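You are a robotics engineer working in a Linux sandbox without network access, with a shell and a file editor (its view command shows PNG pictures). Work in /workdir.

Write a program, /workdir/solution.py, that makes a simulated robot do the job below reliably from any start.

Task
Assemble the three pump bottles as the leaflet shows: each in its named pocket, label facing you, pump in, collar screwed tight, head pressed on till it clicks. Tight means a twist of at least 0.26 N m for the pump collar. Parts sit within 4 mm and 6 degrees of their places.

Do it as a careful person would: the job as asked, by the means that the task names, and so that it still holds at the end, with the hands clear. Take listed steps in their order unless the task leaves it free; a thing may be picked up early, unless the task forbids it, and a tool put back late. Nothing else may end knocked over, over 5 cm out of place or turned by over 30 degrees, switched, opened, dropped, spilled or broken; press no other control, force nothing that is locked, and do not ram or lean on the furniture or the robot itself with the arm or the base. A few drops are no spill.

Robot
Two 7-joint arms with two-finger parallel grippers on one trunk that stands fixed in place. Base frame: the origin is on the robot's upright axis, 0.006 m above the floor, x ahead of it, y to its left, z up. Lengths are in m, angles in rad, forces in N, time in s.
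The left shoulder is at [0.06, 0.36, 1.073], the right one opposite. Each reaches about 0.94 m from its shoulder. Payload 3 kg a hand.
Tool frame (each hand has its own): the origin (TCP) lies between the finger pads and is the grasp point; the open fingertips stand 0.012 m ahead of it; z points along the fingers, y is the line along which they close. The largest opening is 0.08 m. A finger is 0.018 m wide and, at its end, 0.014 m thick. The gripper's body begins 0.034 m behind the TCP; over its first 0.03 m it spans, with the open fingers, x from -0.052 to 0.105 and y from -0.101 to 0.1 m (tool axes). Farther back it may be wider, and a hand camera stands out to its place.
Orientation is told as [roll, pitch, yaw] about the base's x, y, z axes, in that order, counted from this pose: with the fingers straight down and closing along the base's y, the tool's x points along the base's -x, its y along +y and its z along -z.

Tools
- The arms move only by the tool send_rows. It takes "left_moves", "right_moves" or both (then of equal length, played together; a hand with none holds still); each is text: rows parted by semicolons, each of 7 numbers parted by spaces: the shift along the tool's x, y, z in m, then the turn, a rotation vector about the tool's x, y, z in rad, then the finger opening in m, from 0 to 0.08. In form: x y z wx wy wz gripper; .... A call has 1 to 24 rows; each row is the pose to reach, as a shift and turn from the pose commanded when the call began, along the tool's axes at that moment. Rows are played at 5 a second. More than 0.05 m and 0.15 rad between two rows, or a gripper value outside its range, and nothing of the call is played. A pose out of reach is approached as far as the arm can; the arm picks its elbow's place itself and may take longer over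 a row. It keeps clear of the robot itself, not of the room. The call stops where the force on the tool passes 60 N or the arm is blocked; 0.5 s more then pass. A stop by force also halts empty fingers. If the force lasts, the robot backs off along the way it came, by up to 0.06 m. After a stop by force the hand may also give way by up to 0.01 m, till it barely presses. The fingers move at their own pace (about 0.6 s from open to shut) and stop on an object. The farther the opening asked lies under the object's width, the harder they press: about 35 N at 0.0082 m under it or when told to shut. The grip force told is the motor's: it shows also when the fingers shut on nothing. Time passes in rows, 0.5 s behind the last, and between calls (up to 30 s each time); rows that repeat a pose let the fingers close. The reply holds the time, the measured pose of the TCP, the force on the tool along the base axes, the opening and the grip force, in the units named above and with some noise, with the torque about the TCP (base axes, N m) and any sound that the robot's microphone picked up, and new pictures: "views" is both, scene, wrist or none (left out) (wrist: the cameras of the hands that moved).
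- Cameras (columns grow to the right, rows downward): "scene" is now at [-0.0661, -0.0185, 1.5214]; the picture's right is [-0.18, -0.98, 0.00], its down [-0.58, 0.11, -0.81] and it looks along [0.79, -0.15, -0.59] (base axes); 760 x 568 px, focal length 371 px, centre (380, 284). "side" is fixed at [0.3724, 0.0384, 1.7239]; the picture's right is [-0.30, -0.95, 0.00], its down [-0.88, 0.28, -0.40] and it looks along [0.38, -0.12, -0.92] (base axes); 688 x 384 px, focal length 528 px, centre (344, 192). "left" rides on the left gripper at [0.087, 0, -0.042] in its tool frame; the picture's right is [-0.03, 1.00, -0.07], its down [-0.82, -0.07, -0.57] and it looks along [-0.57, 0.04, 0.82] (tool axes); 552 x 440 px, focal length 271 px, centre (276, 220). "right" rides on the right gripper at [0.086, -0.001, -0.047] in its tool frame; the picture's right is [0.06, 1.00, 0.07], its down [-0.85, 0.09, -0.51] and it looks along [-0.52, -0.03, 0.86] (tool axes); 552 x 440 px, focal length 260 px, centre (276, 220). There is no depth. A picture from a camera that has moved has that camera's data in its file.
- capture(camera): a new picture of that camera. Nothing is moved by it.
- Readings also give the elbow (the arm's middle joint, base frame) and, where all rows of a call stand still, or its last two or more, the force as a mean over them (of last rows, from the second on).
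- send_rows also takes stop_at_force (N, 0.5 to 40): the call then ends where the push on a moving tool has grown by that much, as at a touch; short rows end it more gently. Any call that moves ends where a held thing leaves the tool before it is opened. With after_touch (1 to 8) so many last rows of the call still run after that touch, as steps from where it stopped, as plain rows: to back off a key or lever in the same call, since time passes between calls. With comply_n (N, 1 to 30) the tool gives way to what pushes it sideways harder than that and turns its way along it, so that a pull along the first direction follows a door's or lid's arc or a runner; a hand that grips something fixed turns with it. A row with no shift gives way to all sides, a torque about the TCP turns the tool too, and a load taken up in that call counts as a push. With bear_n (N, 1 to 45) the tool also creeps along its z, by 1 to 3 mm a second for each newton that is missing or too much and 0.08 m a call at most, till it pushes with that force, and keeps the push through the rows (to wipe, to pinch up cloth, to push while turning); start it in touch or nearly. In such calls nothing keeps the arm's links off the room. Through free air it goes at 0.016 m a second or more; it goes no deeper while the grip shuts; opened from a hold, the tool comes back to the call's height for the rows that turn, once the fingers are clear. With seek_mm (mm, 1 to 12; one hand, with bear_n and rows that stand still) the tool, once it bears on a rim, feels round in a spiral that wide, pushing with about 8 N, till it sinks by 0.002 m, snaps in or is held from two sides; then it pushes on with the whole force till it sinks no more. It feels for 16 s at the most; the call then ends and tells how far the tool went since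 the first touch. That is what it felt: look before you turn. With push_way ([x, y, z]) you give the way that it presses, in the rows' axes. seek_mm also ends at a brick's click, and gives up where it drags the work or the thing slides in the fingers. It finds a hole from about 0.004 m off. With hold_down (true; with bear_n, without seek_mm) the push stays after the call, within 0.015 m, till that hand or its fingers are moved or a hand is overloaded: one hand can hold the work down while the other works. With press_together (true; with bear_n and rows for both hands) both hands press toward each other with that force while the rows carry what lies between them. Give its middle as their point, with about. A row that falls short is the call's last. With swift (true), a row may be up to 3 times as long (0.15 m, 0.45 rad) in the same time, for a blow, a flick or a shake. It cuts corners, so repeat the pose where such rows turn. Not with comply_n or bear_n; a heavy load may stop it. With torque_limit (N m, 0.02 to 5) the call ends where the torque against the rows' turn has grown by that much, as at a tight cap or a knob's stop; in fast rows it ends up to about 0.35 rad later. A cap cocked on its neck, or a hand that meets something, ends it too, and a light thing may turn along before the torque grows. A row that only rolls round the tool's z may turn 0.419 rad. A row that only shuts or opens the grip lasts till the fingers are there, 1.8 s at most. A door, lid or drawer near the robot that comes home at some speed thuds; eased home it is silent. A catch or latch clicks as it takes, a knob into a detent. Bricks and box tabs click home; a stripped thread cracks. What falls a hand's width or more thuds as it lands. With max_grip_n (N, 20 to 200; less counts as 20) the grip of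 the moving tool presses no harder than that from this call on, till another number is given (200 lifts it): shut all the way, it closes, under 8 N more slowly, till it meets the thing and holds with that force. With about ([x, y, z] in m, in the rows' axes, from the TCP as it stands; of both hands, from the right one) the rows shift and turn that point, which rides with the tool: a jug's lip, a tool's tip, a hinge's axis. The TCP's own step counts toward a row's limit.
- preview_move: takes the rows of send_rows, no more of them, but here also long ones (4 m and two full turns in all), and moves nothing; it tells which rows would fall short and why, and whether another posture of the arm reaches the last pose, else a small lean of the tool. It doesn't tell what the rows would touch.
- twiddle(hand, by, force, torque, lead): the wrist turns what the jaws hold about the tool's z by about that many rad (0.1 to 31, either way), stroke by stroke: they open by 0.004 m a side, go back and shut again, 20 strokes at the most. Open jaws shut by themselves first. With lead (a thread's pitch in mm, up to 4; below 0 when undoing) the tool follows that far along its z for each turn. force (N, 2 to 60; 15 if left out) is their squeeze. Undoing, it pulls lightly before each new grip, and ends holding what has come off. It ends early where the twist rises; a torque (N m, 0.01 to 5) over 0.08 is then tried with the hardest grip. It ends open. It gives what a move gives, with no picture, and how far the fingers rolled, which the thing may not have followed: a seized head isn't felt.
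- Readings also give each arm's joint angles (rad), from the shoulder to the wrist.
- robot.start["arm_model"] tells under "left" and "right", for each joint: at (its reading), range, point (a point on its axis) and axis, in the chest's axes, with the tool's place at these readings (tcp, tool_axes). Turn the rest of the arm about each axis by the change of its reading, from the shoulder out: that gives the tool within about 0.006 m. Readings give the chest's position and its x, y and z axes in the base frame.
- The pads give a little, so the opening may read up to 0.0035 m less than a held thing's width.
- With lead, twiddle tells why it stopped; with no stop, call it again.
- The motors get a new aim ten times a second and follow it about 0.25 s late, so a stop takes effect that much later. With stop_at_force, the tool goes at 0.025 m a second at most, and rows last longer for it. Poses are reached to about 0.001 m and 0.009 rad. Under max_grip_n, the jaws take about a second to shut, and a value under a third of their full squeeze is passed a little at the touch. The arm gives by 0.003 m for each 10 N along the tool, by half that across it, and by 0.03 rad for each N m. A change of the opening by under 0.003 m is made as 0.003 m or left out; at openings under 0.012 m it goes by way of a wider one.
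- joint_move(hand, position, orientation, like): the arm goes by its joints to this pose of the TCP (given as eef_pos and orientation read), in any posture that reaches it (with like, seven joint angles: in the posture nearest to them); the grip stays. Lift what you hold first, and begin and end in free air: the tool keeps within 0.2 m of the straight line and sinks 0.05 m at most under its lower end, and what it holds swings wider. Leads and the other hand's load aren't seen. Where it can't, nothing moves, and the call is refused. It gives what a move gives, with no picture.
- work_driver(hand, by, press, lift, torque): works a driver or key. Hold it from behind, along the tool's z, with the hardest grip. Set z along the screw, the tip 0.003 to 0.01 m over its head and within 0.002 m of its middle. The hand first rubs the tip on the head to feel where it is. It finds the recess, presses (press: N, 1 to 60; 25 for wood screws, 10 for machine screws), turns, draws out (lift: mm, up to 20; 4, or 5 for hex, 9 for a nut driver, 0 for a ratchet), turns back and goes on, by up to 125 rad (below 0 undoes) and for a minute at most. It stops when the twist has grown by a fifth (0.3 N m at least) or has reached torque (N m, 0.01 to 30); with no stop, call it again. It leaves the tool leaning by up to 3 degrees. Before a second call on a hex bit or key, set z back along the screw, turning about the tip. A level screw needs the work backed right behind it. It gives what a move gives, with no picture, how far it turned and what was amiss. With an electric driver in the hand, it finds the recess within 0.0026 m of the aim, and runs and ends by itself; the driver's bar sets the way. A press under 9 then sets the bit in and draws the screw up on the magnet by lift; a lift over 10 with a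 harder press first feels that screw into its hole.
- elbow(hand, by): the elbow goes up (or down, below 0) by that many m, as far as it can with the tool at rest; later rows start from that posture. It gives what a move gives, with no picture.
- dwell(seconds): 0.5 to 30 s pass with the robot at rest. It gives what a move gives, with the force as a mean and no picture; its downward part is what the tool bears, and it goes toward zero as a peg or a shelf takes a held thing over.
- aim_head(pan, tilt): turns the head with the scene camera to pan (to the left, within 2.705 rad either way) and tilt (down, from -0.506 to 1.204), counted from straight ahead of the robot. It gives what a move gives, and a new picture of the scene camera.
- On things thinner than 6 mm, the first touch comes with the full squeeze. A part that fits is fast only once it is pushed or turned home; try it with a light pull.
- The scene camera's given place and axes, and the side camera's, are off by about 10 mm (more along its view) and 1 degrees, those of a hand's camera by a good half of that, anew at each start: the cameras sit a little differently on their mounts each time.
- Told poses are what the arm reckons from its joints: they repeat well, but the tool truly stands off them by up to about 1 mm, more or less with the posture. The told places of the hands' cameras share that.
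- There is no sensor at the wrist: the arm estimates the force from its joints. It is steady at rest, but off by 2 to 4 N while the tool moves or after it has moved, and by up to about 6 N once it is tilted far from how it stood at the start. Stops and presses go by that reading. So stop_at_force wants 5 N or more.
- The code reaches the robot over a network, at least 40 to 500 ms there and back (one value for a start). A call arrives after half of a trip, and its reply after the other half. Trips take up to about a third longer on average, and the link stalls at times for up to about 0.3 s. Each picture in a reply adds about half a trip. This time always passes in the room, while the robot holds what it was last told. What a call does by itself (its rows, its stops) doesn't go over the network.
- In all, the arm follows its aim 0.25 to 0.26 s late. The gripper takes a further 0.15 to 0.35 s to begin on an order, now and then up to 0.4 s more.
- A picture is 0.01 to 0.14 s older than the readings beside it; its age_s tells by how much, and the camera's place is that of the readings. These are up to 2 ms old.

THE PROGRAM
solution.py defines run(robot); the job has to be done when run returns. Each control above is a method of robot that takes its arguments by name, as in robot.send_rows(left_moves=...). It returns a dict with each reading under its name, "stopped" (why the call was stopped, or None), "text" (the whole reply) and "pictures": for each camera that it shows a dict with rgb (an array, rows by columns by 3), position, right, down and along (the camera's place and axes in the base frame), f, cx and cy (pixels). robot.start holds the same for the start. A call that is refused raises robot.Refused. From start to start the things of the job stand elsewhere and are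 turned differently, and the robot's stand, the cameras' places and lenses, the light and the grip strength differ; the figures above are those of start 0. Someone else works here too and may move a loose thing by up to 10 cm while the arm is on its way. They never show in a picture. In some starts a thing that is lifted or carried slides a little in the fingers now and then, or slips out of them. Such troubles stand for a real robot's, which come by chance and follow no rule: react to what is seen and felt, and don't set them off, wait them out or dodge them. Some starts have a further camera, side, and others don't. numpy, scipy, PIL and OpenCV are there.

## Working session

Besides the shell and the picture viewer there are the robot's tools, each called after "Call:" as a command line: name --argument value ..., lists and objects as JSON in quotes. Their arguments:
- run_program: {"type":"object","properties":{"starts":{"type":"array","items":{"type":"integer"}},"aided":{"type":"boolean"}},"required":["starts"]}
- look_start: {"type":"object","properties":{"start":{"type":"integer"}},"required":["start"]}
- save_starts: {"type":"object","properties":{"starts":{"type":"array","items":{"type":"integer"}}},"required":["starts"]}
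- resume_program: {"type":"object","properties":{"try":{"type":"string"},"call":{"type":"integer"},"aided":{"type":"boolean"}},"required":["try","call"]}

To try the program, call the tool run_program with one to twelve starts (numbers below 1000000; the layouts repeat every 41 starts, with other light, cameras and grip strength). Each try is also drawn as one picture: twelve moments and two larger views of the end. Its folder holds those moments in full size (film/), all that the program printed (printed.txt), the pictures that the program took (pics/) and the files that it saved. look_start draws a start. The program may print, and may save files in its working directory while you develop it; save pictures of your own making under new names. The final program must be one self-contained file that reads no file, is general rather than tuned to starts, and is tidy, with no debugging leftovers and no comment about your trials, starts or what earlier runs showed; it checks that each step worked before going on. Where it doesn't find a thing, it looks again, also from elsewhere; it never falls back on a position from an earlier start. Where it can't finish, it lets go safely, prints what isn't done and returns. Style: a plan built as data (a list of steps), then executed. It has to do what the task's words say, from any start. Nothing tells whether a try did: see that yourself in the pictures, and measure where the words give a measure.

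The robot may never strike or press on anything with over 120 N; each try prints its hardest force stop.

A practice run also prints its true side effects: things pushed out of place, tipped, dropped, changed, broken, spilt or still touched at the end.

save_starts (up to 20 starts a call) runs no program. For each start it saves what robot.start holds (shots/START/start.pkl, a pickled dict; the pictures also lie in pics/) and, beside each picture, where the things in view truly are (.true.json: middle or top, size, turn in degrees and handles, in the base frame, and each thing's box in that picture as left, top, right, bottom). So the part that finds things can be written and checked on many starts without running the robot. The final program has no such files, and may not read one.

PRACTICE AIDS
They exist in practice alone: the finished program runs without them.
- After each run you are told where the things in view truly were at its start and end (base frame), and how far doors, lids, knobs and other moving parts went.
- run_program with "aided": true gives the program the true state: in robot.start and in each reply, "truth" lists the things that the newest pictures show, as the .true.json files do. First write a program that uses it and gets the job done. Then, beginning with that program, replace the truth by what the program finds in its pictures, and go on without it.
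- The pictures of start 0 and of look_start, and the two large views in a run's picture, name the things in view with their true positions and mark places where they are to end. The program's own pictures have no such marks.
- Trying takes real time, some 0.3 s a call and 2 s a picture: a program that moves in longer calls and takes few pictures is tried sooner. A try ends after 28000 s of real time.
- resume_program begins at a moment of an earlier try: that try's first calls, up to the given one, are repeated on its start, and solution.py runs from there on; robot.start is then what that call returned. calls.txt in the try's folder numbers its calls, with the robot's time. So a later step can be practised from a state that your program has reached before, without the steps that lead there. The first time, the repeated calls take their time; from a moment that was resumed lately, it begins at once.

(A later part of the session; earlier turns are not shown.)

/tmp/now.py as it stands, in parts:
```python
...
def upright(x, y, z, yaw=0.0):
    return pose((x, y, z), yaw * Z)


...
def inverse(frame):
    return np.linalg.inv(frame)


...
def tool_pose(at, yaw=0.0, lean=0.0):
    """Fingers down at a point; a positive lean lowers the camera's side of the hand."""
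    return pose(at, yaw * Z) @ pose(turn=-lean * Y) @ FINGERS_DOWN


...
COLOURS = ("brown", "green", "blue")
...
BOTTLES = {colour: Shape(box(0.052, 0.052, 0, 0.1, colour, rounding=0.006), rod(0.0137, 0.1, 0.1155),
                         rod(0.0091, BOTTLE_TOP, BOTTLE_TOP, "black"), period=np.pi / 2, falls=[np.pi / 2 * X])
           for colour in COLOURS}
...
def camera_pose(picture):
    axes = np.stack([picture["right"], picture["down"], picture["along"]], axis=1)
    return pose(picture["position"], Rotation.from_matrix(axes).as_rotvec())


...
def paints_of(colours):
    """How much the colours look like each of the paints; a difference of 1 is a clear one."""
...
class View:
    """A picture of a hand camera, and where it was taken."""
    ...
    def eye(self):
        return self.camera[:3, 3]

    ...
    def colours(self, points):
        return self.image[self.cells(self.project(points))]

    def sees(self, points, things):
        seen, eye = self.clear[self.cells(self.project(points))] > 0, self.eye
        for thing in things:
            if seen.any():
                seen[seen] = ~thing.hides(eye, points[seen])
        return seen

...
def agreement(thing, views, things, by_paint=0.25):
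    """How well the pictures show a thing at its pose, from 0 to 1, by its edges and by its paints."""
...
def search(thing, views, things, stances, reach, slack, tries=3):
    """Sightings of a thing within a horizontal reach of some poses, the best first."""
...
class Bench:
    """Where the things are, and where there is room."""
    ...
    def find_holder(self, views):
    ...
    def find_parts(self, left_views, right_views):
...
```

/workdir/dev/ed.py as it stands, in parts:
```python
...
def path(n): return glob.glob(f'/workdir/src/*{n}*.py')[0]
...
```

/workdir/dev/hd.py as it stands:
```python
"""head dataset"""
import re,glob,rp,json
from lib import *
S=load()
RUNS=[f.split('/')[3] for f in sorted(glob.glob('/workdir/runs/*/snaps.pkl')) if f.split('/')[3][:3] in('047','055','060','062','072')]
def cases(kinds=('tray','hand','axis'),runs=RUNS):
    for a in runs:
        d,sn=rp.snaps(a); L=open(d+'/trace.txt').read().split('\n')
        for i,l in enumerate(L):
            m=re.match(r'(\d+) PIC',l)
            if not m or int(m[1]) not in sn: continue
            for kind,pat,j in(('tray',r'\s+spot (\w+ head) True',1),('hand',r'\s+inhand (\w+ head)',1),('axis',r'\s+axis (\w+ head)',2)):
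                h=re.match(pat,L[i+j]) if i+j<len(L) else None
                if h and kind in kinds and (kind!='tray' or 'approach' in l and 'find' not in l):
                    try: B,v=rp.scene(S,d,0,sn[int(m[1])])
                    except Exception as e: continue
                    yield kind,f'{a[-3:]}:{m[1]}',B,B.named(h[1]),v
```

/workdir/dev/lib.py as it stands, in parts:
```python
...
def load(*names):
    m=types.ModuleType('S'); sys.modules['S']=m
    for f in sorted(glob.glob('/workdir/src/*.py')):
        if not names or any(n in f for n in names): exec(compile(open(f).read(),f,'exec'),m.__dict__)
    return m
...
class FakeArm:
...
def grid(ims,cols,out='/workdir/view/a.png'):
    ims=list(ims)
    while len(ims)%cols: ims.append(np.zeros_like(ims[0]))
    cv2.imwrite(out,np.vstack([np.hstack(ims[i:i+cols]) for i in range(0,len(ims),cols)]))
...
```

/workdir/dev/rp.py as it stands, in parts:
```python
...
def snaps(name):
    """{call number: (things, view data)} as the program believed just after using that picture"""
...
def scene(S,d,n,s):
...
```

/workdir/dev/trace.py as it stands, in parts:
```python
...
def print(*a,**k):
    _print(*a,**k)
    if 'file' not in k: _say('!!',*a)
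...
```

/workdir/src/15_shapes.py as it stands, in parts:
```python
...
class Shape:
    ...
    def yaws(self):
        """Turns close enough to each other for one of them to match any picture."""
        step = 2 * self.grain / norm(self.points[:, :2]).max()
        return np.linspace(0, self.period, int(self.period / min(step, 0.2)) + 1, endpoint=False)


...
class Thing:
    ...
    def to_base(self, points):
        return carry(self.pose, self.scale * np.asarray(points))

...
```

Call:
run_program --starts '[346,347,348,349,350,351,352,353,354,355,356,357]'

```text
start 346: the program ran to its end; ended at 855 s after 547 calls; force stops 0; side effects: none; picture: runs/074_start346/film.png
truly, at the start (base frame, m): stone bottle holder middle [0.731, 0.157, 0.755], turned -3.0 degrees; brown shampoo bottle middle [0.669, 0.452, 0.797], turned 12.0 degrees; pump with dip tube middle [0.779, -0.047, 0.816], turned 1.0 degrees; green conditioner bottle middle [0.752, 0.373, 0.797], turned -18.0 degrees; pump with dip tube middle [0.79, -0.116, 0.816], turned 18.0 degrees; blue body wash bottle middle [0.653, 0.323, 0.797], turned -66.0 degrees; pump with dip tube middle [0.802, -0.184, 0.816], turned -77.0 degrees; pump collar middle [0.706, -0.034, 0.751], turned 81.0 degrees; pump head middle [0.631, -0.063, 0.753], turned -33.0 degrees; pump collar middle [0.728, -0.142, 0.751], turned 131.0 degrees; pump head middle [0.66, -0.14, 0.753], turned 7.0 degrees; pump collar middle [0.737, -0.218, 0.751], turned 55.0 degrees; pump head middle [0.661, -0.22, 0.753], turned 36.0 degrees; pump tray middle [0.731, -0.126, 0.794], turned -80.0 degrees; bottle tray middle [0.725, 0.379, 0.746], turned -96.0 degrees
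truly, at the end (base frame, m): stone bottle holder middle [0.593, 0.114, 0.755], turned -76.0 degrees; brown shampoo bottle middle [0.574, 0.191, 0.801], turned -76.0 degrees; pump with dip tube middle [0.612, 0.04, 0.822], turned 8.0 degrees; green conditioner bottle middle [0.593, 0.114, 0.801], turned -76.0 degrees; pump with dip tube middle [0.574, 0.191, 0.822], turned 53.0 degrees; blue body wash bottle middle [0.612, 0.039, 0.801], turned -76.0 degrees; pump with dip tube middle [0.593, 0.115, 0.822], turned -41.0 degrees; pump collar middle [0.612, 0.039, 0.852], turned 71.0 degrees; pump head middle [0.581, 0.112, 0.89], turned -76.0 degrees; pump collar middle [0.574, 0.191, 0.852], turned 138.0 degrees; pump head middle [0.562, 0.188, 0.89], turned -75.0 degrees; pump collar middle [0.593, 0.114, 0.852], turned 9.0 degrees; pump head middle [0.6, 0.037, 0.89], turned -76.0 degrees
The three bottles are assembled.

start 347: the program ran to its end; ended at 917 s after 570 calls; force stops 0; side effects: none; picture: runs/074_start347/film.png
truly, at the start (base frame, m): stone bottle holder middle [0.751, 0.19, 0.762], turned -1.0 degrees; brown shampoo bottle middle [0.609, 0.552, 0.806], turned -5.0 degrees; pump with dip tube middle [0.725, -0.033, 0.825], turned 85.0 degrees; green conditioner bottle middle [0.732, 0.458, 0.806], turned 15.0 degrees; pump with dip tube middle [0.746, -0.101, 0.825], turned -1.0 degrees; blue body wash bottle middle [0.685, 0.366, 0.806], turned 126.0 degrees; pump with dip tube middle [0.768, -0.169, 0.825], turned 63.0 degrees; pump collar middle [0.677, -0.044, 0.758], turned 10.0 degrees; pump head middle [0.611, -0.059, 0.761], turned 92.0 degrees; pump collar middle [0.7, -0.12, 0.758], turned 161.0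 degrees; pump head middle [0.618, -0.12, 0.761], turned -121.0 degrees; pump collar middle [0.702, -0.201, 0.758], turned -38.0 degrees; pump head middle [0.627, -0.203, 0.761], turned 64.0 degrees; pump tray middle [0.687, -0.12, 0.803], turned -72.0 degrees; bottle tray middle [0.688, 0.466, 0.753], turned -77.0 degrees
truly, at the end (base frame, m): stone bottle holder middle [0.583, 0.158, 0.762], turned -87.0 degrees; brown shampoo bottle middle [0.577, 0.238, 0.81], turned -87.0 degrees; pump with dip tube middle [0.578, 0.239, 0.831], turned 103.0 degrees; green conditioner bottle middle [0.583, 0.158, 0.81], turned -87.0 degrees; pump with dip tube middle [0.583, 0.158, 0.831], turned 19.0 degrees; blue body wash bottle middle [0.587, 0.078, 0.81], turned -87.0 degrees; pump with dip tube middle [0.587, 0.078, 0.831], turned 78.0 degrees; pump collar middle [0.587, 0.078, 0.862], turned -111.0 degrees; pump head middle [0.57, 0.157, 0.902], turned -86.0 degrees; pump collar middle [0.583, 0.158, 0.862], turned 41.0 degrees; pump head middle [0.565, 0.238, 0.902], turned -86.0 degrees; pump collar middle [0.577, 0.238, 0.862], turned -80.0 degrees; pump head middle [0.575, 0.077, 0.901], turned -87.0 degrees; bottle tray middle [0.688, 0.466, 0.753], turned -77.0 degrees
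The three bottles are assembled.

start 348: the program ran to its end; ended at 1026 s after 550 calls; force stops 0; side effects: none; picture: runs/074_start348/film.png
truly, at the start (base frame, m): stone bottle holder middle [0.759, 0.101, 0.754], turned 2.0 degrees; brown shampoo bottle middle [0.825, 0.485, 0.801], turned 104.0 degrees; pump with dip tube middle [0.753, -0.138, 0.824], turned -31.0 degrees; green conditioner bottle middle [0.798, 0.383, 0.801], turned -126.0 degrees; pump with dip tube middle [0.743, -0.217, 0.824], turned 18.0 degrees; blue body wash bottle middle [0.726, 0.531, 0.801], turned -120.0 degrees; pump with dip tube middle [0.732, -0.296, 0.824], turned 14.0 degrees; pump collar middle [0.695, -0.141, 0.749], turned -86.0 degrees; pump head middle [0.599, -0.113, 0.752], turned 4.0 degrees; pump collar middle [0.663, -0.203, 0.749], turned 149.0 degrees; pump head middle [0.614, -0.172, 0.752], turned -77.0 degrees; pump collar middle [0.653, -0.285, 0.749], turned 94.0 degrees; pump head middle [0.597, -0.254, 0.752], turned 73.0 degrees; pump tray middle [0.674, -0.208, 0.798], turned -98.0 degrees
truly, at the end (base frame, m): stone bottle holder middle [0.613, 0.12, 0.754], turned -91.0 degrees; brown shampoo bottle middle [0.614, 0.209, 0.807], turned -91.0 degrees; pump with dip tube middle [0.613, 0.121, 0.83], turned 0.0 degrees; green conditioner bottle middle [0.613, 0.12, 0.807], turned -91.0 degrees; pump with dip tube middle [0.615, 0.209, 0.83], turned 65.0 degrees; blue body wash bottle middle [0.611, 0.031, 0.807], turned -92.0 degrees; pump with dip tube middle [0.611, 0.031, 0.83], turned 43.0 degrees; pump collar middle [0.611, 0.031, 0.865], turned -49.0 degrees; pump head middle [0.598, 0.031, 0.909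], turned -92.0 degrees; pump collar middle [0.613, 0.12, 0.865], turned -150.0 degrees; pump head middle [0.601, 0.209, 0.909], turned -91.0 degrees; pump collar middle [0.614, 0.209, 0.865], turned 156.0 degrees; pump head middle [0.6, 0.121, 0.909], turned -91.0 degrees
The three bottles are assembled.

start 349: the program ran to its end; ended at 845 s after 555 calls; force stops 0; side effects: none; picture: runs/074_start349/film.png
truly, at the start (base frame, m): stone bottle holder middle [0.802, 0.031, 0.758], turned 172.0 degrees; brown shampoo bottle middle [0.712, 0.442, 0.801], turned 97.0 degrees; pump with dip tube middle [0.829, -0.237, 0.822], turned -117.0 degrees; green conditioner bottle middle [0.792, 0.344, 0.801], turned -12.0 degrees; pump with dip tube middle [0.81, -0.307, 0.822], turned -173.0 degrees; blue body wash bottle middle [0.746, 0.248, 0.801], turned 106.0 degrees; pump with dip tube middle [0.791, -0.378, 0.822], turned -169.0 degrees; pump collar middle [0.784, -0.206, 0.753], turned -11.0 degrees; pump head middle [0.689, -0.182, 0.756], turned -24.0 degrees; pump collar middle [0.751, -0.272, 0.753], turned 119.0 degrees; pump head middle [0.697, -0.289, 0.756], turned -154.0 degrees; pump collar middle [0.74, -0.357, 0.753], turned 113.0 degrees; pump head middle [0.648, -0.341, 0.756], turned -49.0 degrees; pump tray middle [0.749, -0.291, 0.799], turned -105.0 degrees
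truly, at the end (base frame, m): stone bottle holder middle [0.658, 0.026, 0.758], turned -89.0 degrees; brown shampoo bottle middle [0.657, 0.108, 0.806], turned -89.0 degrees; pump with dip tube middle [0.658, -0.055, 0.828], turned -92.0 degrees; green conditioner bottle middle [0.658, 0.025, 0.806], turned -89.0 degrees; pump with dip tube middle [0.657, 0.108, 0.828], turned -118.0 degrees; blue body wash bottle middle [0.658, -0.056, 0.806], turned -90.0 degrees; pump with dip tube middle [0.658, 0.026, 0.828], turned -127.0 degrees; pump collar middle [0.658, -0.056, 0.859], turned 29.0 degrees; pump head middle [0.646, -0.055, 0.9], turned -90.0 degrees; pump collar middle [0.657, 0.108, 0.859], turned 168.0 degrees; pump head middle [0.645, 0.108, 0.9], turned -90.0 degrees; pump collar middle [0.658, 0.025, 0.859], turned 174.0 degrees; pump head middle [0.646, 0.025, 0.9], turned -88.0 degrees
The three bottles are assembled.

start 350: the program ran to its end; ended at 850 s after 563 calls; force stops 0; side effects: none; picture: runs/074_start350/film.png
truly, at the start (base frame, m): stone bottle holder middle [0.77, 0.094, 0.763], turned 156.0 degrees; brown shampoo bottle middle [0.672, 0.365, 0.806], turned 147.0 degrees; pump with dip tube middle [0.719, -0.161, 0.825], turned 152.0 degrees; green conditioner bottle middle [0.779, 0.393, 0.806], turned 129.0 degrees; pump with dip tube middle [0.734, -0.23, 0.825], turned 109.0 degrees; blue body wash bottle middle [0.729, 0.499, 0.806], turned -130.0 degrees; pump with dip tube middle [0.749, -0.298, 0.825], turned 133.0 degrees; pump collar middle [0.644, -0.162, 0.759], turned 18.0 degrees; pump head middle [0.582, -0.171, 0.761], turned 177.0 degrees; pump collar middle [0.682, -0.257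, 0.759], turned -130.0 degrees; pump head middle [0.605, -0.27, 0.761], turned 108.0 degrees; pump collar middle [0.663, -0.321, 0.759], turned -16.0 degrees; pump head middle [0.626, -0.348, 0.761], turned 19.0 degrees; pump tray middle [0.674, -0.243, 0.802], turned -78.0 degrees; bottle tray middle [0.741, 0.397, 0.754], turned -110.0 degrees
truly, at the end (base frame, m): stone bottle holder middle [0.632, 0.061, 0.763], turned -89.0 degrees; brown shampoo bottle middle [0.631, 0.14, 0.81], turned -89.0 degrees; pump with dip tube middle [0.633, -0.018, 0.831], turned 176.0 degrees; green conditioner bottle middle [0.632, 0.06, 0.81], turned -90.0 degrees; pump with dip tube middle [0.632, 0.14, 0.831], turned 159.0 degrees; blue body wash bottle middle [0.633, -0.018, 0.81], turned -90.0 degrees; pump with dip tube middle [0.632, 0.06, 0.831], turned 166.0 degrees; pump collar middle [0.633, -0.018, 0.861], turned -29.0 degrees; pump head middle [0.62, 0.06, 0.9], turned -90.0 degrees; pump collar middle [0.632, 0.06, 0.861], turned -145.0 degrees; pump head middle [0.62, 0.14, 0.9], turned -91.0 degrees; pump collar middle [0.631, 0.14, 0.861], turned -35.0 degrees; pump head middle [0.621, -0.018, 0.9], turned -88.0 degrees
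The three bottles are assembled.

start 351: the program ran to its end; ended at 1079 s after 596 calls; force stops 0; side effects: none; picture: runs/074_start351/film.png
truly, at the start (base frame, m): stone bottle holder middle [0.838, 0.099, 0.763], turned -149.0 degrees; brown shampoo bottle middle [0.794, 0.481, 0.808], turned -153.0 degrees; pump with dip tube middle [0.787, -0.153, 0.829], turned -71.0 degrees; green conditioner bottle middle [0.792, 0.322, 0.808], turned -55.0 degrees; pump with dip tube middle [0.779, -0.228, 0.829], turned 178.0 degrees; blue body wash bottle middle [0.846, 0.408, 0.808], turned -172.0 degrees; pump with dip tube middle [0.771, -0.303, 0.829], turned 108.0 degrees; pump collar middle [0.734, -0.138, 0.758], turned -21.0 degrees; pump head middle [0.672, -0.159, 0.761], turned 149.0 degrees; pump collar middle [0.714, -0.247, 0.758], turned 180.0 degrees; pump head middle [0.628, -0.225, 0.761], turned -105.0 degrees; pump collar middle [0.683, -0.291, 0.758], turned -148.0 degrees; pump head middle [0.622, -0.299, 0.761], turned -36.0 degrees; pump tray middle [0.714, -0.221, 0.805], turned -96.0 degrees
truly, at the end (base frame, m): stone bottle holder middle [0.65, 0.09, 0.763], turned -92.0 degrees; brown shampoo bottle middle [0.654, 0.174, 0.813], turned -92.0 degrees; pump with dip tube middle [0.647, 0.006, 0.835], turned -59.0 degrees; green conditioner bottle middle [0.65, 0.09, 0.813], turned -94.0 degrees; pump with dip tube middle [0.654, 0.174, 0.835], turned -135.0 degrees; blue body wash bottle middle [0.647, 0.006, 0.813], turned -93.0 degrees; pump with dip tube middle [0.651, 0.09, 0.835], turned 143.0 degrees; pump collar middle [0.647, 0.006, 0.868], turned -6.0 degrees; pump head middle [0.634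, 0.006, 0.909], turned -92.0 degrees; pump collar middle [0.65, 0.09, 0.868], turned -159.0 degrees; pump head middle [0.641, 0.174, 0.91], turned -92.0 degrees; pump collar middle [0.654, 0.174, 0.868], turned -157.0 degrees; pump head middle [0.638, 0.09, 0.91], turned -91.0 degrees
Trying to stand the right bottle in its pocket: the blue bottle slipped out of the fingers.
Trying to stand the middle bottle in its pocket: the green bottle slipped out of the fingers.
The three bottles are assembled.

start 352: the program ran to its end; ended at 866 s after 544 calls; force stops 0; side effects: none; picture: runs/074_start352/film.png
truly, at the start (base frame, m): stone bottle holder middle [0.759, 0.211, 0.761], turned -94.0 degrees; brown shampoo bottle middle [0.613, 0.458, 0.804], turned 134.0 degrees; pump with dip tube middle [0.771, 0.005, 0.823], turned -84.0 degrees; green conditioner bottle middle [0.642, 0.608, 0.804], turned -107.0 degrees; pump with dip tube middle [0.791, -0.063, 0.823], turned 33.0 degrees; blue body wash bottle middle [0.746, 0.52, 0.804], turned -164.0 degrees; pump with dip tube middle [0.812, -0.13, 0.823], turned -156.0 degrees; pump collar middle [0.723, -0.002, 0.757], turned 158.0 degrees; pump head middle [0.664, -0.046, 0.759], turned -18.0 degrees; pump collar middle [0.727, -0.058, 0.757], turned 50.0 degrees; pump head middle [0.679, -0.119, 0.759], turned 62.0 degrees; pump collar middle [0.754, -0.121, 0.757], turned -63.0 degrees; pump head middle [0.676, -0.169, 0.759], turned -62.0 degrees; pump tray middle [0.733, -0.081, 0.801], turned -73.0 degrees
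truly, at the end (base frame, m): stone bottle holder middle [0.613, 0.178, 0.761], turned -84.0 degrees; brown shampoo bottle middle [0.605, 0.257, 0.808], turned -86.0 degrees; pump with dip tube middle [0.621, 0.1, 0.829], turned -80.0 degrees; green conditioner bottle middle [0.613, 0.178, 0.808], turned -85.0 degrees; pump with dip tube middle [0.605, 0.256, 0.829], turned 63.0 degrees; blue body wash bottle middle [0.621, 0.1, 0.808], turned -85.0 degrees; pump with dip tube middle [0.613, 0.179, 0.829], turned -146.0 degrees; pump collar middle [0.621, 0.1, 0.859], turned -120.0 degrees; pump head middle [0.593, 0.255, 0.898], turned -87.0 degrees; pump collar middle [0.613, 0.178, 0.859], turned 139.0 degrees; pump head middle [0.609, 0.099, 0.898], turned -85.0 degrees; pump collar middle [0.605, 0.257, 0.859], turned 20.0 degrees; pump head middle [0.601, 0.177, 0.898], turned -84.0 degrees
Trying to check the finished set: a spout had to be turned.
The three bottles are assembled.

start 353: the program ran to its end; ended at 938 s after 590 calls; force stops 0; side effects: none; picture: runs/074_start353/film.png
truly, at the start (base frame, m): stone bottle holder middle [0.826, 0.049, 0.758], turned 53.0 degrees; brown shampoo bottle middle [0.748, 0.279, 0.806], turned -147.0 degrees; pump with dip tube middle [0.744, -0.17, 0.828], turned 14.0 degrees; green conditioner bottle middle [0.841, 0.392, 0.806], turned 25.0 degrees; pump with dip tube middle [0.742, -0.249, 0.828], turned -58.0 degrees; blue body wash bottle middle [0.73, 0.408, 0.806], turned -165.0 degrees; pump with dip tube middle [0.741, -0.329, 0.828], turned 124.0 degrees; pump collar middle [0.661, -0.15, 0.753], turned -63.0 degrees; pump head middle [0.583, -0.153, 0.756],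 turned -154.0 degrees; pump collar middle [0.647, -0.236, 0.753], turned -53.0 degrees; pump head middle [0.609, -0.259, 0.756], turned 54.0 degrees; pump collar middle [0.676, -0.334, 0.753], turned 158.0 degrees; pump head middle [0.575, -0.315, 0.756], turned -111.0 degrees; bottle tray middle [0.787, 0.368, 0.747], turned -77.0 degrees; pump tray middle [0.673, -0.248, 0.803], turned -91.0 degrees
truly, at the end (base frame, m): stone bottle holder middle [0.632, 0.069, 0.758], turned -94.0 degrees; brown shampoo bottle middle [0.638, 0.159, 0.811], turned -94.0 degrees; pump with dip tube middle [0.632, 0.069, 0.834], turned 31.0 degrees; green conditioner bottle middle [0.633, 0.069, 0.811], turned -94.0 degrees; pump with dip tube middle [0.638, 0.159, 0.834], turned -32.0 degrees; blue body wash bottle middle [0.627, -0.02, 0.811], turned -94.0 degrees; pump with dip tube middle [0.626, -0.021, 0.834], turned 148.0 degrees; pump collar middle [0.627, -0.02, 0.869], turned -46.0 degrees; pump head middle [0.613, -0.02, 0.913], turned -94.0 degrees; pump collar middle [0.638, 0.159, 0.869], turned -67.0 degrees; pump head middle [0.619, 0.07, 0.913], turned -93.0 degrees; pump collar middle [0.633, 0.069, 0.869], turned 130.0 degrees; pump head middle [0.624, 0.159, 0.913], turned -94.0 degrees
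Trying to screw the left collar tight: the holder turns along.
The three bottles are assembled.

start 354: the program ran to its end; ended at 1087 s after 647 calls; force stops 0; side effects: none; picture: runs/074_start354/film.png
truly, at the start (base frame, m): stone bottle holder middle [0.805, 0.123, 0.758], turned 53.0 degrees; brown shampoo bottle middle [0.661, 0.472, 0.806], turned 139.0 degrees; pump with dip tube middle [0.826, -0.152, 0.829], turned 47.0 degrees; green conditioner bottle middle [0.668, 0.331, 0.806], turned -112.0 degrees; pump with dip tube middle [0.828, -0.232, 0.829], turned 176.0 degrees; blue body wash bottle middle [0.759, 0.383, 0.806], turned 4.0 degrees; pump with dip tube middle [0.83, -0.313, 0.829], turned 166.0 degrees; pump collar middle [0.751, -0.144, 0.753], turned 2.0 degrees; pump head middle [0.665, -0.166, 0.756], turned 96.0 degrees; pump collar middle [0.765, -0.227, 0.753], turned -35.0 degrees; pump head middle [0.675, -0.219, 0.756], turned 130.0 degrees; pump collar middle [0.757, -0.294, 0.753], turned 1.0 degrees; pump head middle [0.69, -0.304, 0.756], turned 74.0 degrees; bottle tray middle [0.704, 0.388, 0.747], turned -83.0 degrees
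truly, at the end (base frame, m): stone bottle holder middle [0.664, 0.073, 0.758], turned -87.0 degrees; brown shampoo bottle middle [0.658, 0.162, 0.812], turned -87.0 degrees; pump with dip tube middle [0.669, -0.018, 0.835], turned 67.0 degrees; green conditioner bottle middle [0.664, 0.072, 0.812], turned -87.0 degrees; pump with dip tube middle [0.659, 0.162, 0.835], turned -129.0 degrees; blue body wash bottle middle [0.669, -0.018, 0.812], turned -87.0 degrees; pump with dip tube middle [0.664, 0.072, 0.835], turned -168.0 degrees; pump collar middle [0.658, 0.162, 0.87], turned -73.0 degrees; pump head middle [0.665, -0.166, 0.756], turned 96.0 degrees; pump collar middle [0.664, 0.072, 0.87], turned -132.0 degrees; pump head middle [0.675, -0.219, 0.756], turned 130.0 degrees; pump collar middle [0.669, -0.018, 0.87], turned -90.0 degrees; pump head middle [0.69, -0.303, 0.756], turned 74.0 degrees
Trying to lay the middle collar on: the fingers did not close on the third collar.
Trying to lay the middle collar on: no hand can bring the third collar to its place.
Trying to put the left head on: the right hand did not get to its place (it fell short).
Trying to put the left head on: the right hand did not get to its place (it fell short).
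Trying to put the left head on: the first head does not line up with its place.
Trying to put the left head on: the right hand did not get to its place (it fell short).
Trying to put the left head on: the first head does not line up with its place.
Not done: put the left head on; press the left head home; point the left spout to the front; put the middle head on; press the middle head home; point the middle spout to the front; put the right head on; press the right head home; point the right spout to the front; check the finished set.

start 355: the program ran to its end; ended at 1032 s after 537 calls; force stops 0; side effects: none; picture: runs/074_start355/film.png
truly, at the start (base frame, m): stone bottle holder middle [0.758, 0.249, 0.748], turned 157.0 degrees; brown shampoo bottle middle [0.754, 0.548, 0.79], turned -31.0 degrees; pump with dip tube middle [0.761, -0.009, 0.809], turned 82.0 degrees; green conditioner bottle middle [0.649, 0.607, 0.79], turned 97.0 degrees; pump with dip tube middle [0.773, -0.078, 0.809], turned 144.0 degrees; blue body wash bottle middle [0.635, 0.461, 0.79], turned 97.0 degrees; pump with dip tube middle [0.785, -0.147, 0.809], turned -22.0 degrees; pump collar middle [0.713, -0.012, 0.743], turned -73.0 degrees; pump head middle [0.615, -0.044, 0.746], turned 25.0 degrees; pump collar middle [0.708, -0.074, 0.743], turned -36.0 degrees; pump head middle [0.645, -0.121, 0.746], turned -144.0 degrees; pump collar middle [0.733, -0.146, 0.743], turned 141.0 degrees; pump head middle [0.664, -0.168, 0.746], turned -47.0 degrees; pump tray middle [0.713, -0.088, 0.787], turned -80.0 degrees; bottle tray middle [0.709, 0.537, 0.739], turned -95.0 degrees
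truly, at the end (base frame, m): stone bottle holder middle [0.623, 0.167, 0.748], turned -83.0 degrees; brown shampoo bottle middle [0.614, 0.244, 0.794], turned -84.0 degrees; pump with dip tube middle [0.614, 0.245, 0.815], turned 113.0 degrees; green conditioner bottle middle [0.632, 0.089, 0.794], turned -84.0 degrees; pump with dip tube middle [0.623, 0.167, 0.815], turned 168.0 degrees; blue body wash bottle middle [0.624, 0.167, 0.794], turned -83.0 degrees; pump with dip tube middle [0.633, 0.089, 0.815], turned -10.0 degrees; pump collar middle [0.632, 0.089, 0.845], turned -61.0 degrees; pump head middle [0.621, 0.088, 0.884], turned -83.0 degrees; pump collar middle [0.614, 0.244, 0.845], turned 0.0 degrees; pump head middle [0.602, 0.243, 0.884], turned -83.0 degrees; pump collar middle [0.624, 0.167, 0.845], turned -112.0 degrees; pump head middle [0.612, 0.165, 0.884], turned -83.0 degrees
Trying to stand the right bottle in its pocket: the blue bottle is not to be found.
Trying to stand the middle bottle in its pocket: the green bottle slipped out of the fingers.
Trying to check the finished set: the green bottle does not sit as it should.
Trying to check the finished set: the green bottle does not sit as it should.
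Trying to check the finished set: the green bottle does not sit as it should.
Trying to check the finished set: the green bottle does not sit as it should.
Trying to check the finished set: the green bottle does not sit as it should.
Not done: check the finished set.

start 356: the program ran to its end; ended at 899 s after 594 calls; force stops 0; side effects: none; picture: runs/074_start356/film.png
truly, at the start (base frame, m): stone bottle holder middle [0.745, 0.139, 0.763], turned -176.0 degrees; brown shampoo bottle middle [0.688, 0.337, 0.805], turned -170.0 degrees; pump with dip tube middle [0.733, -0.117, 0.825], turned -7.0 degrees; green conditioner bottle middle [0.718, 0.492, 0.805], turned -4.0 degrees; pump with dip tube middle [0.735, -0.187, 0.825], turned -88.0 degrees; blue body wash bottle middle [0.787, 0.386, 0.805], turned -155.0 degrees; pump with dip tube middle [0.736, -0.257, 0.825], turned 144.0 degrees; pump collar middle [0.662, -0.121, 0.759], turned 138.0 degrees; pump head middle [0.583, -0.115, 0.761], turned -89.0 degrees; pump collar middle [0.674, -0.209, 0.759], turned -115.0 degrees; pump head middle [0.595, -0.172, 0.761], turned 30.0 degrees; pump collar middle [0.676, -0.276, 0.759], turned -8.0 degrees; pump head middle [0.585, -0.269, 0.761], turned -116.0 degrees; pump tray middle [0.674, -0.188, 0.802], turned -89.0 degrees; bottle tray middle [0.749, 0.42, 0.754], turned -101.0 degrees
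truly, at the end (base frame, m): stone bottle holder middle [0.61, 0.114, 0.763], turned -91.0 degrees; brown shampoo bottle middle [0.612, 0.192, 0.81], turned -92.0 degrees; pump with dip tube middle [0.608, 0.036, 0.83], turned -8.0 degrees; green conditioner bottle middle [0.61, 0.114, 0.81], turned -90.0 degrees; pump with dip tube middle [0.612, 0.192, 0.83], turned -46.0 degrees; blue body wash bottle middle [0.608, 0.036, 0.81], turned -91.0 degrees; pump with dip tube middle [0.61, 0.114, 0.83], turned -175.0 degrees; pump collar middle [0.612, 0.192, 0.86], turned 156.0 degrees; pump head middle [0.6, 0.192, 0.899], turned -90.0 degrees; pump collar middle [0.61, 0.114, 0.86], turned -96.0 degrees; pump head middle [0.596, 0.036, 0.899], turned -92.0 degrees; pump collar middle [0.608, 0.036, 0.86], turned -61.0 degrees; pump head middle [0.598, 0.114, 0.899], turned -92.0 degrees
Trying to stand the right bottle in its pocket: the blue bottle slipped out of the fingers.
The three bottles are assembled.

start 357: the program ran to its end; ended at 1075 s after 565 calls; force stops 0; side effects: none; picture: runs/074_start357/film.png
truly, at the start (base frame, m): stone bottle holder middle [0.738, 0.106, 0.765], turned 11.0 degrees; brown shampoo bottle middle [0.658, 0.458, 0.807], turned -23.0 degrees; pump with dip tube middle [0.745, -0.095, 0.827], turned -103.0 degrees; green conditioner bottle middle [0.788, 0.453, 0.807], turned 20.0 degrees; pump with dip tube middle [0.757, -0.165, 0.827], turned -155.0 degrees; blue body wash bottle middle [0.739, 0.348, 0.807], turned 178.0 degrees; pump with dip tube middle [0.769, -0.234, 0.827], turned -83.0 degrees; pump collar middle [0.685, -0.09, 0.76], turned -65.0 degrees; pump head middle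 [0.602, -0.125, 0.763], turned 23.0 degrees; pump collar middle [0.706, -0.166, 0.76], turned 49.0 degrees; pump head middle [0.639, -0.176, 0.763], turned 26.0 degrees; pump collar middle [0.689, -0.234, 0.76], turned -120.0 degrees; pump head middle [0.625, -0.246, 0.763], turned 116.0 degrees; pump tray middle [0.696, -0.175, 0.804], turned -80.0 degrees; bottle tray middle [0.727, 0.435, 0.756], turned -64.0 degrees
truly, at the end (base frame, m): stone bottle holder middle [0.603, 0.105, 0.765], turned -86.0 degrees; brown shampoo bottle middle [0.598, 0.184, 0.812], turned -88.0 degrees; pump with dip tube middle [0.608, 0.026, 0.832], turned -81.0 degrees; green conditioner bottle middle [0.603, 0.105, 0.812], turned -88.0 degrees; pump with dip tube middle [0.603, 0.104, 0.832], turned -139.0 degrees; blue body wash bottle middle [0.608, 0.027, 0.812], turned -86.0 degrees; pump with dip tube middle [0.598, 0.184, 0.832], turned -69.0 degrees; pump collar middle [0.608, 0.027, 0.863], turned -65.0 degrees; pump head middle [0.596, 0.026, 0.902], turned -86.0 degrees; pump collar middle [0.603, 0.105, 0.863], turned 97.0 degrees; pump head middle [0.586, 0.183, 0.902], turned -88.0 degrees; pump collar middle [0.598, 0.184, 0.863], turned -75.0 degrees; pump head middle [0.591, 0.104, 0.902], turned -87.0 degrees
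The three bottles are assembled.
```

```bash
cd /workdir/dev && cat pf.py; ls ../runs/074_start355/pics/*.png | head -50 | xargs -n1 basename | tr '\n' ' '; python pf.py 074_start355:2,26
```

```text
"""pf.py [crop] run:num,num -> view/a.png from picture file numbers (rotated 180)"""
import sys,glob,os,cv2,numpy as np
from lib import grid
args=sys.argv[1:]; crop=None
if ':' not in args[0]: crop=[float(x) for x in args.pop(0).split(',')]
ims=[]
for a in args:
    name,ns=a.split(':'); d=glob.glob(f'/workdir/runs/{name}')[0] if 'start' in name else sorted(glob.glob(f'/workdir/runs/*_start{name}'))[-1]
    files=sorted((f for f in glob.glob(d+'/pics/*.png') if '/000_' not in f),key=lambda f:int(os.path.basename(f).split('_')[0]))
    lo,hi=map(int,ns.split(','))
    for f in files[lo:hi or None]:
        im=cv2.imread(f)[::-1,::-1]
        if crop: x0,y0,x1,y1=map(int,crop[:4]); im=cv2.resize(im[y0:y1,x0:x1],None,fx=crop[4],fy=crop[4],interpolation=cv2.INTER_CUBIC)
        im=np.uint8(255*(im/255)**.65); cv2.putText(im,f'{name}:{os.path.basename(f)} [{files.index(f)-len(files)}]',(4,14),0,.5,(0,255,255),1); ims.append(im)
grid(ims,min(len(ims),int(1400/ims[0].shape[1])))
000_left.png 000_right.png 000_scene.png 000_side.png 005_right.png 007_right.png 012_left.png 015_left.png 018_left.png 020_left.png 023_left.png 028_right.png 030_right.png 033_right.png 045_left.png 048_left.png 051_left.png 063_left.png 066_left.png 069_left.png 071_left.png 073_left.png 077_left.png 079_left.png 082_left.png 084_left.png 088_left.png 097_left.png 102_left.png 106_left.png 108_left.png 119_left.png 121_left.png 124_left.png 126_left.png 133_left.png 135_left.png 140_left.png 144_left.png 146_left.png 153_left.png 159_left.png 163_left.png 165_left.png 172_left.png 178_left.png 184_right.png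 191_right.png 196_right.png 200_right.png 
```

View /workdir/view/a.png

```text
read_image /workdir/view/a.png failed: ret.returncode=1, ret.stderr=b'convert: the picture is 1104x5280 pixels; each side may be at most 4096\n'
```

```bash
cd /workdir/dev && python pf.py 0,0,552,440,0.62 074_start355:3,7 074_start355:13,29
```

```text
(no output)
```

View /workdir/view/a.png

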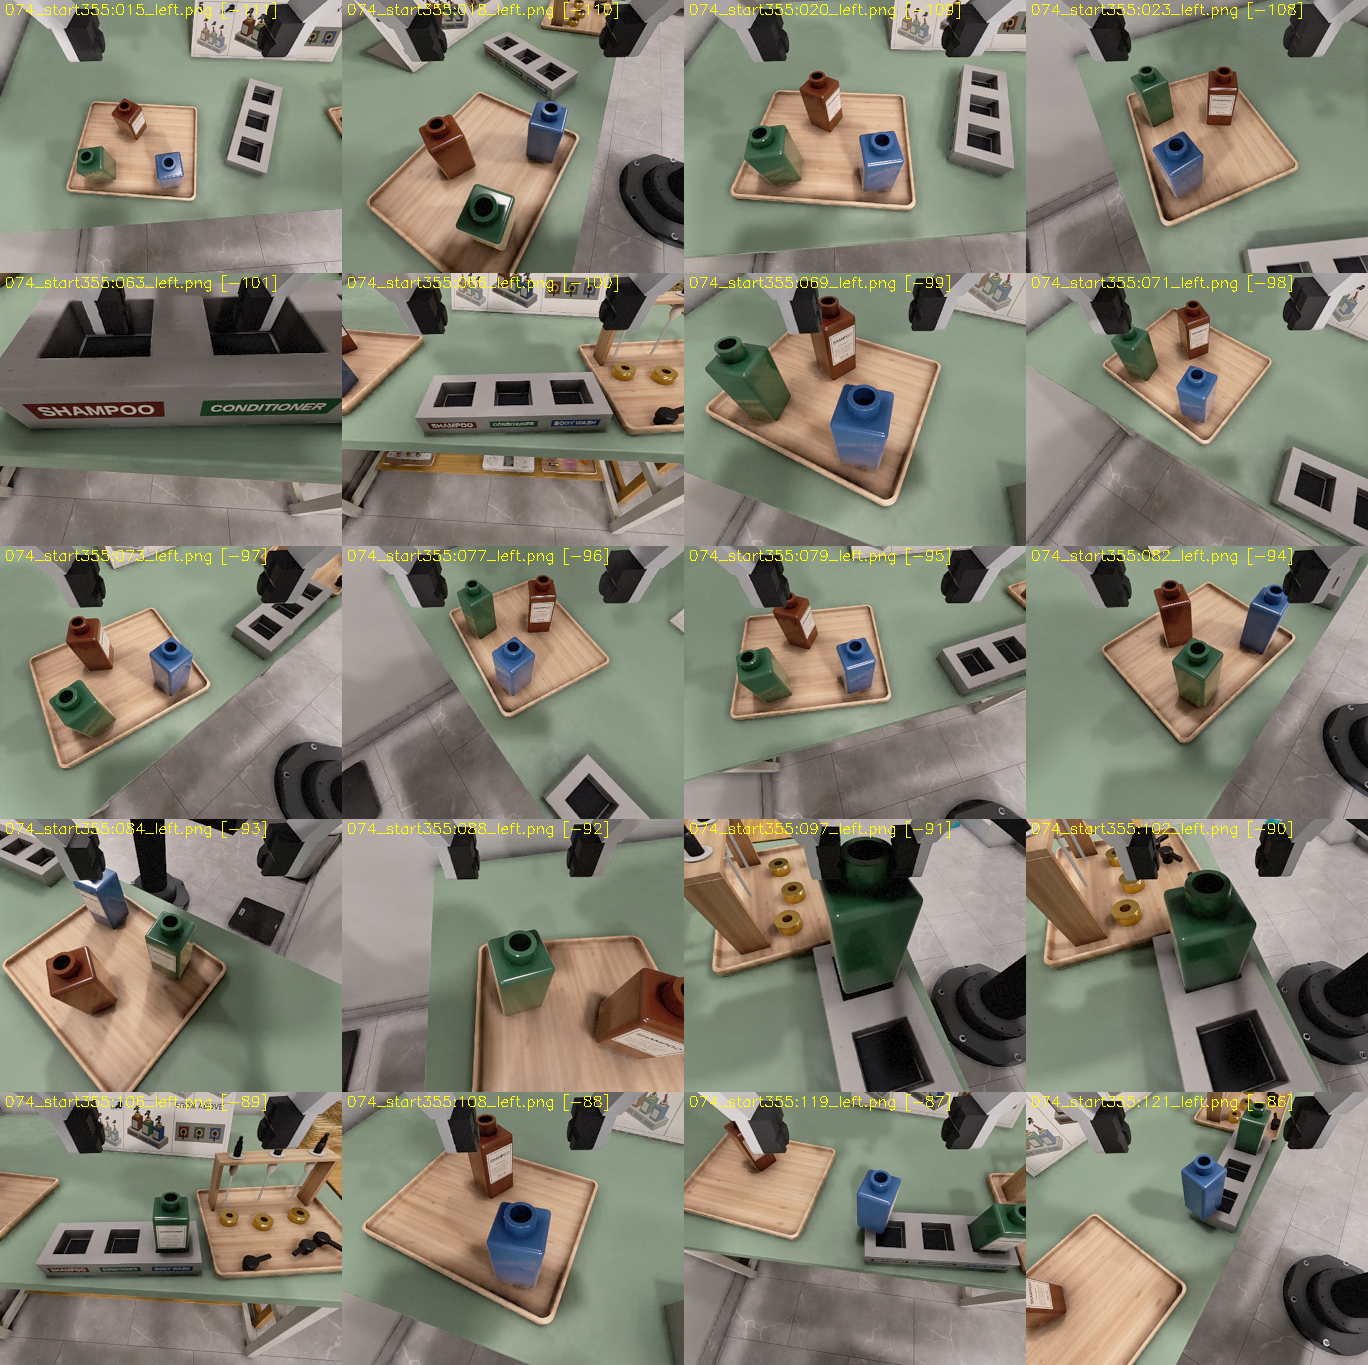

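```bash
cd /workdir/dev && cat lib.py | head -60; cat ../runs/074_start355/pics/012_left.json | head -c 600; ls ../runs/074_start355; ls ../shots | wc -l
```

```text
import sys,glob,pickle,numpy as np,cv2,types
np.set_printoptions(precision=4,suppress=True,linewidth=170)
def load(*names):
    m=types.ModuleType('S'); sys.modules['S']=m
    for f in sorted(glob.glob('/workdir/src/*.py')):
        if not names or any(n in f for n in names): exec(compile(open(f).read(),f,'exec'),m.__dict__)
    return m
def runs(pat='01[89]'): return sorted(glob.glob(f'/workdir/runs/{pat}_start*/data.pkl'))
class FakeArm:
    def __init__(s,S,side,mount): s.S=S; s.side=side; s.told_mount=mount; s.mount_error=np.zeros(6); s.width=.08; s.held=None; s.balance=None
    @property
    def mount(s): return s.told_mount@s.S.pose(s.mount_error[:3],s.mount_error[3:])
def true_things(S,T):
    h=[t for t in T if 'holder' in t['name']][0]; k=h['size'][0]/.26; tz=(h['centre'][2]-.018*k+h['foot_top_z'][0]+h['foot_top_z'][1]-.036*k)/3
    out=[]
    for t in T:
        n=t['name']; x,y,z=t['centre']; a=np.radians(t['yaw'])
        if 'holder' in n: sh,z,n=S.HOLDER,tz,'holder'
        elif n.endswith('bottle'): sh,z,n=S.BOTTLES[n.split()[0]],z-.058*k,n.split()[0]+' bottle'
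        elif 'dip' in n: sh,z,n=S.PUMP,tz+.12*k,'pump'
        elif 'collar' in n: sh,z,n=S.COLLAR,tz+.005*k,'collar'
        elif 'head' in n: sh,z,n=S.HEAD,tz+.005*k,'head'; x,y=np.array([x,y])+.01275*k*np.array([-np.sin(a),np.cos(a)])
        elif n=='pump tray': sh,z=S.PUMP_TRAY,tz
        else: continue
        out.append(S.Thing(n,sh,S.upright(x,y,z,a),k))
    return out
def dataset(S,f):
    d=pickle.load(open(f,'rb')); arms={}; V=[]
    for l in d['log'][1::-1]+d['log'][2:]:
        a=arms.setdefault(l['side'],FakeArm(S,l['side'],l['mount'])); a.width=l['width']
        v=S.View(a,l['pic']); v.tag=l['tag']; v.rgb=l['pic']['rgb']; V.append(v)
    V[:2]=V[1::-1]
    return arms,V,true_things(S,d['things']),d
def overlay(S,v,things,allt=None,s=3,crop=None,size=None):
    im=cv2.resize(v.rgb[...,::-1],None,fx=s,fy=s,interpolation=cv2.INTER_CUBIC)
    for t in things:
        p=v.edges(t,allt or things)["point"]
        for q in v.project(p): cv2.circle(im,tuple(int(round(c)) for c in (q+.5)*s-.5),1,(255,0,255),-1)
    if crop is not None:
        c=(v.project(np.array(crop))*s).astype(int); w,h=size
        im=cv2.getRectSubPix(im,(w,h),(float(np.clip(c[0],0,im.shape[1]-1)),float(np.clip(c[1],0,im.shape[0]-1))))
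    return cv2.rotate(im,cv2.ROTATE_180)
def grid(ims,cols,out='/workdir/view/a.png'):
    ims=list(ims)
    while len(ims)%cols: ims.append(np.zeros_like(ims[0]))
    cv2.imwrite(out,np.vstack([np.hstack(ims[i:i+cols]) for i in range(0,len(ims),cols)]))
def calibrated(S,f):
    arms,V,T,d=dataset(S,f); m,P=pickle.load(open(f.replace('data','cal'),'rb'))
    for s in arms: arms[s].mount_error=m[s]
    for t,(p,k) in zip(T,P): t.pose,t.scale=p,k
    return arms,V,T,d
{"position": [0.5407, 0.1851, 1.1591], "right": [0.0163, 0.9999, 0.0066], "down": [0.9093, -0.0176, 0.4159], "along": [0.4159, -0.0009, -0.9094], "f": 301.7, "cx": 276.0, "cy": 220.0, "age_s": 0.031}calls.txt
film
film.png
pics
printed.txt
solution.py
68
```

Call:
save_starts --starts '[355,354]'

```text
shots/355: start.pkl, pics/000_scene.true.json, pics/000_right.true.json, pics/000_left.true.json, pics/000_side.true.json
shots/354: start.pkl, pics/000_scene.true.json, pics/000_right.true.json, pics/000_left.true.json, pics/000_side.true.json
```

```bash
cd /workdir/dev && cat > sv.py <<'EOF'
"""survey views of an untraced run"""
from lib import *
import json,os
S=load()
def files(d): return sorted((f for f in glob.glob(d+'/pics/*.png') if '/000_' not in f),key=lambda f:int(os.path.basename(f).split('_')[0]))
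def pic(f): return dict(json.load(open(f[:-3]+'json')),rgb=cv2.imread(f)[...,::-1].copy())
def view(A,f,w=.08):
    a=A['left' if 'left' in f[-10:] else 'right']; a.width=w; p=pic(f); v=S.View(a,p); v.rgb=p['rgb']; return v
def survey(d):
    F=files(d); A={}
    for side,f,y in(('right',F[0],-.05),('left',F[2],.18)):
        A[side]=FakeArm(S,side,S.inverse(S.tool_pose((.62,y,1.1),lean=-.15))@S.camera_pose(pic(f)))
    V=sorted((view(A,f) for f in F[:4]),key=lambda v:v.eye[1])
    return A,F,V
if __name__=='__main__':
    A,F,V=survey('/workdir/runs/074_start355'); B=S.Bench(); B.find_holder(V); print(A['left'].balance)
    (x,y,_),floor=B.holder.at,B.table+.005*B.scale
    for c in S.COLOURS:
        sm=S.Thing(c+' bottle',S.BOTTLES[c],scale=B.scale)
        for s in S.search(sm,V[2:],B.things,[S.upright(x-.05,y+.3,floor,a) for a in sm.shape.yaws()],.3,S.FLOATING,tries=4): print(c,s.at,'%.2f %.2f %.2f'%(s.agreement,S.agreement(s,V[2:],B.things,.6),S.agreement(s,V[2:],B.things,1)))
    B.find_parts(V[2:],V[:2]); print([(t.name,t.at) for t in B.things[1:4]])
    grid([np.uint8(255*np.nan_to_num(v.paints[::-1,::-1,[7,6,5]])) for v in V[2:]]+[v.rgb[::-1,::-1,::-1] for v in V[2:]],2)
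EOF
python sv.py
```

```text
[1.0448 1.0356 1.028 ]
brown [0.7564 0.5489 0.7377] 0.72 0.67 0.61
brown [0.6371 0.4621 0.7375] 0.64 0.44 0.28
brown [0.753  0.528  0.7307] 0.20 0.20 0.19
brown [0.9329 0.2894 0.7437] 0.08 0.10 0.13
green [0.6371 0.4621 0.7375] 0.67 0.48 0.33
green [0.6529 0.6086 0.7433] 0.52 0.40 0.30
green [0.7613 0.2639 0.7388] 0.11 0.14 0.17
green [0.9329 0.2894 0.7437] 0.08 0.10 0.13
blue [0.6371 0.4621 0.7375] 0.79 0.70 0.62
blue [0.9329 0.2894 0.7437] 0.08 0.10 0.13
[('brown bottle', array([0.7564, 0.5489, 0.7363])), ('green bottle', array([0.6371, 0.4621, 0.7363])), ('blue bottle', array([0.6371, 0.4621, 0.7363]))]
```

View /workdir/view/a.png

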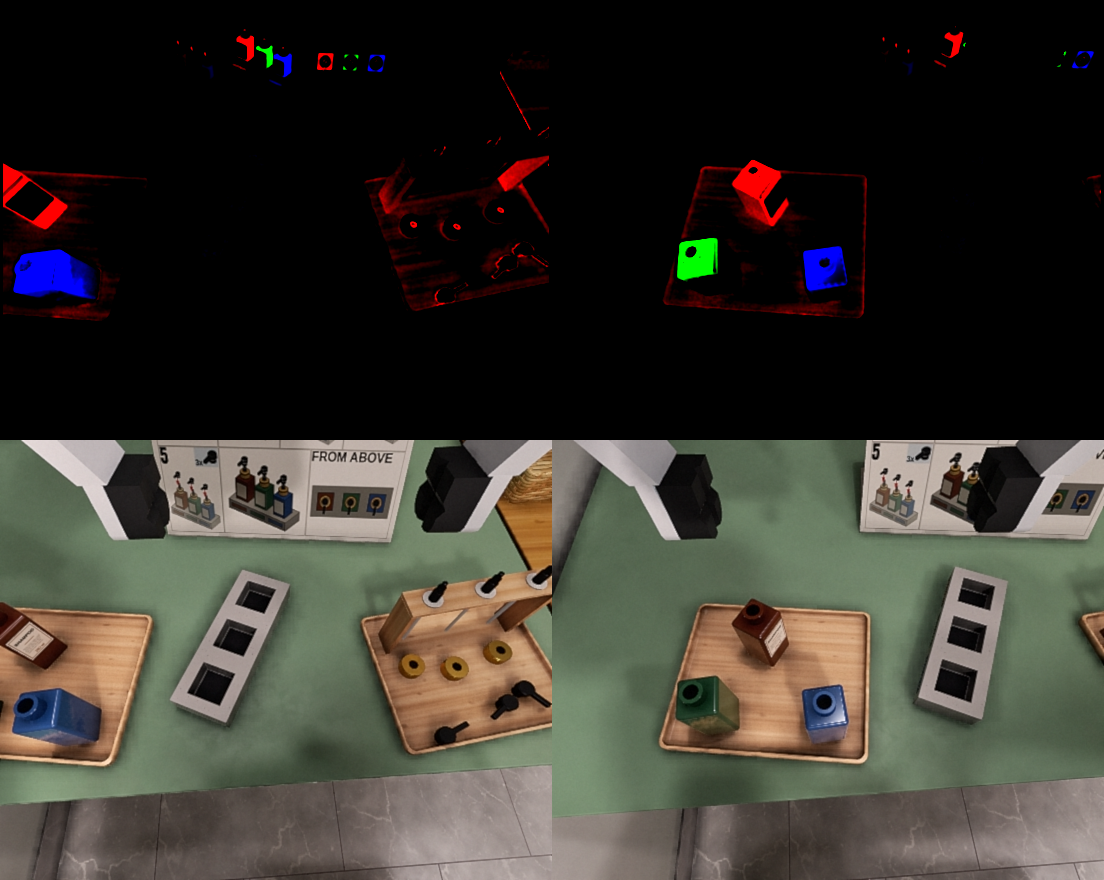

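```bash
cd /workdir/dev && cat > z20.py <<'EOF'
from hd import *
G=np.array([(x,y,z) for x in(-.018,0,.018) for y in(-.018,0,.018) for z in(.09,.098)])
R=[]
for f in sorted(glob.glob('/workdir/runs/*/snaps.pkl'))[-45:]:
    a=f.split('/')[3]; d,sn=rp.snaps(a)
    for n,s in list(sn.items())[4:34]:
        try: B,v=rp.scene(S,d,0,s)
        except Exception as e: continue
        for t in B.things:
            if t.kind=='bottle' and not t.lost:
                P=t.to_base(G); P=P[v.sees(P,[o for o in B.things if o is not t])]
                if len(P):
                    m=S.paints_of(v.colours(P))[:,5:].sum(axis=0); i=S.COLOURS.index(t.name.split()[0])
                    R.append((m[i]-np.delete(m,i).max(),len(P),i,a,n,m.round(1)))
R.sort(key=lambda r:r[0]); print(len(R)); 
for r in R[:25]: print(*r)
for i in range(3): print(np.percentile([r[0] for r in R if r[1]>12 and r[2]==i],(0,.5,1,2,5,10,50)).round(1))
EOF
time python z20.py
```

```text
2456
-0.42550316 18 0 033_start233 88 [0.1 0.  0.5]
-0.071631595 2 1 047_start264 22 [0.  0.  0.1]
-0.006826349 6 0 055_start289 55 [0. 0. 0.]
-0.00039015771 3 0 055_start294 69 [0. 0. 0.]
0.0 1 1 033_start233 102 [0. 0. 0.]
0.0 2 1 033_start233 117 [0. 0. 0.]
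0.0 16 0 055_start287 24 [0. 0. 0.]
0.0 12 1 055_start287 39 [0. 0. 0.]
0.0 1 0 055_start296 54 [0. 0. 0.]
0.0 1 0 060_start303 88 [0. 0. 0.]
0.060127065 2 1 060_start299 24 [0.  0.1 0. ]
0.091560125 14 0 055_start296 37 [0.1 0.  0. ]
0.71661884 5 1 055_start288 105 [0.  0.7 0. ]
0.8076979 1 0 055_start288 84 [0.8 0.  0. ]
0.8238618 1 2 060_start308 40 [0.  0.  0.8]
0.91279376 1 0 033_start230 93 [0.9 0.  0. ]
0.96982545 1 2 055_start290 102 [0. 0. 1.]
0.9754726 5 0 060_start304 48 [1. 0. 0.]
0.99678254 2 2 047_start258 113 [0. 0. 1.]
1.0 1 2 032_start231 81 [0. 0. 1.]
1.0 1 2 032_start235 54 [0. 0. 1.]
1.0 1 1 033_start227 59 [0. 1. 0.]
1.0 1 2 033_start230 22 [0. 0. 1.]
1.0 1 0 033_start230 62 [1. 0. 0.]
1.0 1 1 034_start239 24 [0. 1. 0.]
[-0.4  4.1  5.   6.1  9.  11.  15.7]
[ 5.5  6.6  6.8  8.4  9.8 11.8 15.6]
[ 8.3 10.4 10.9 11.7 12.6 14.  17. ]
real	1m21.767s
user	1m12.581s
sys	0m3.273s
```

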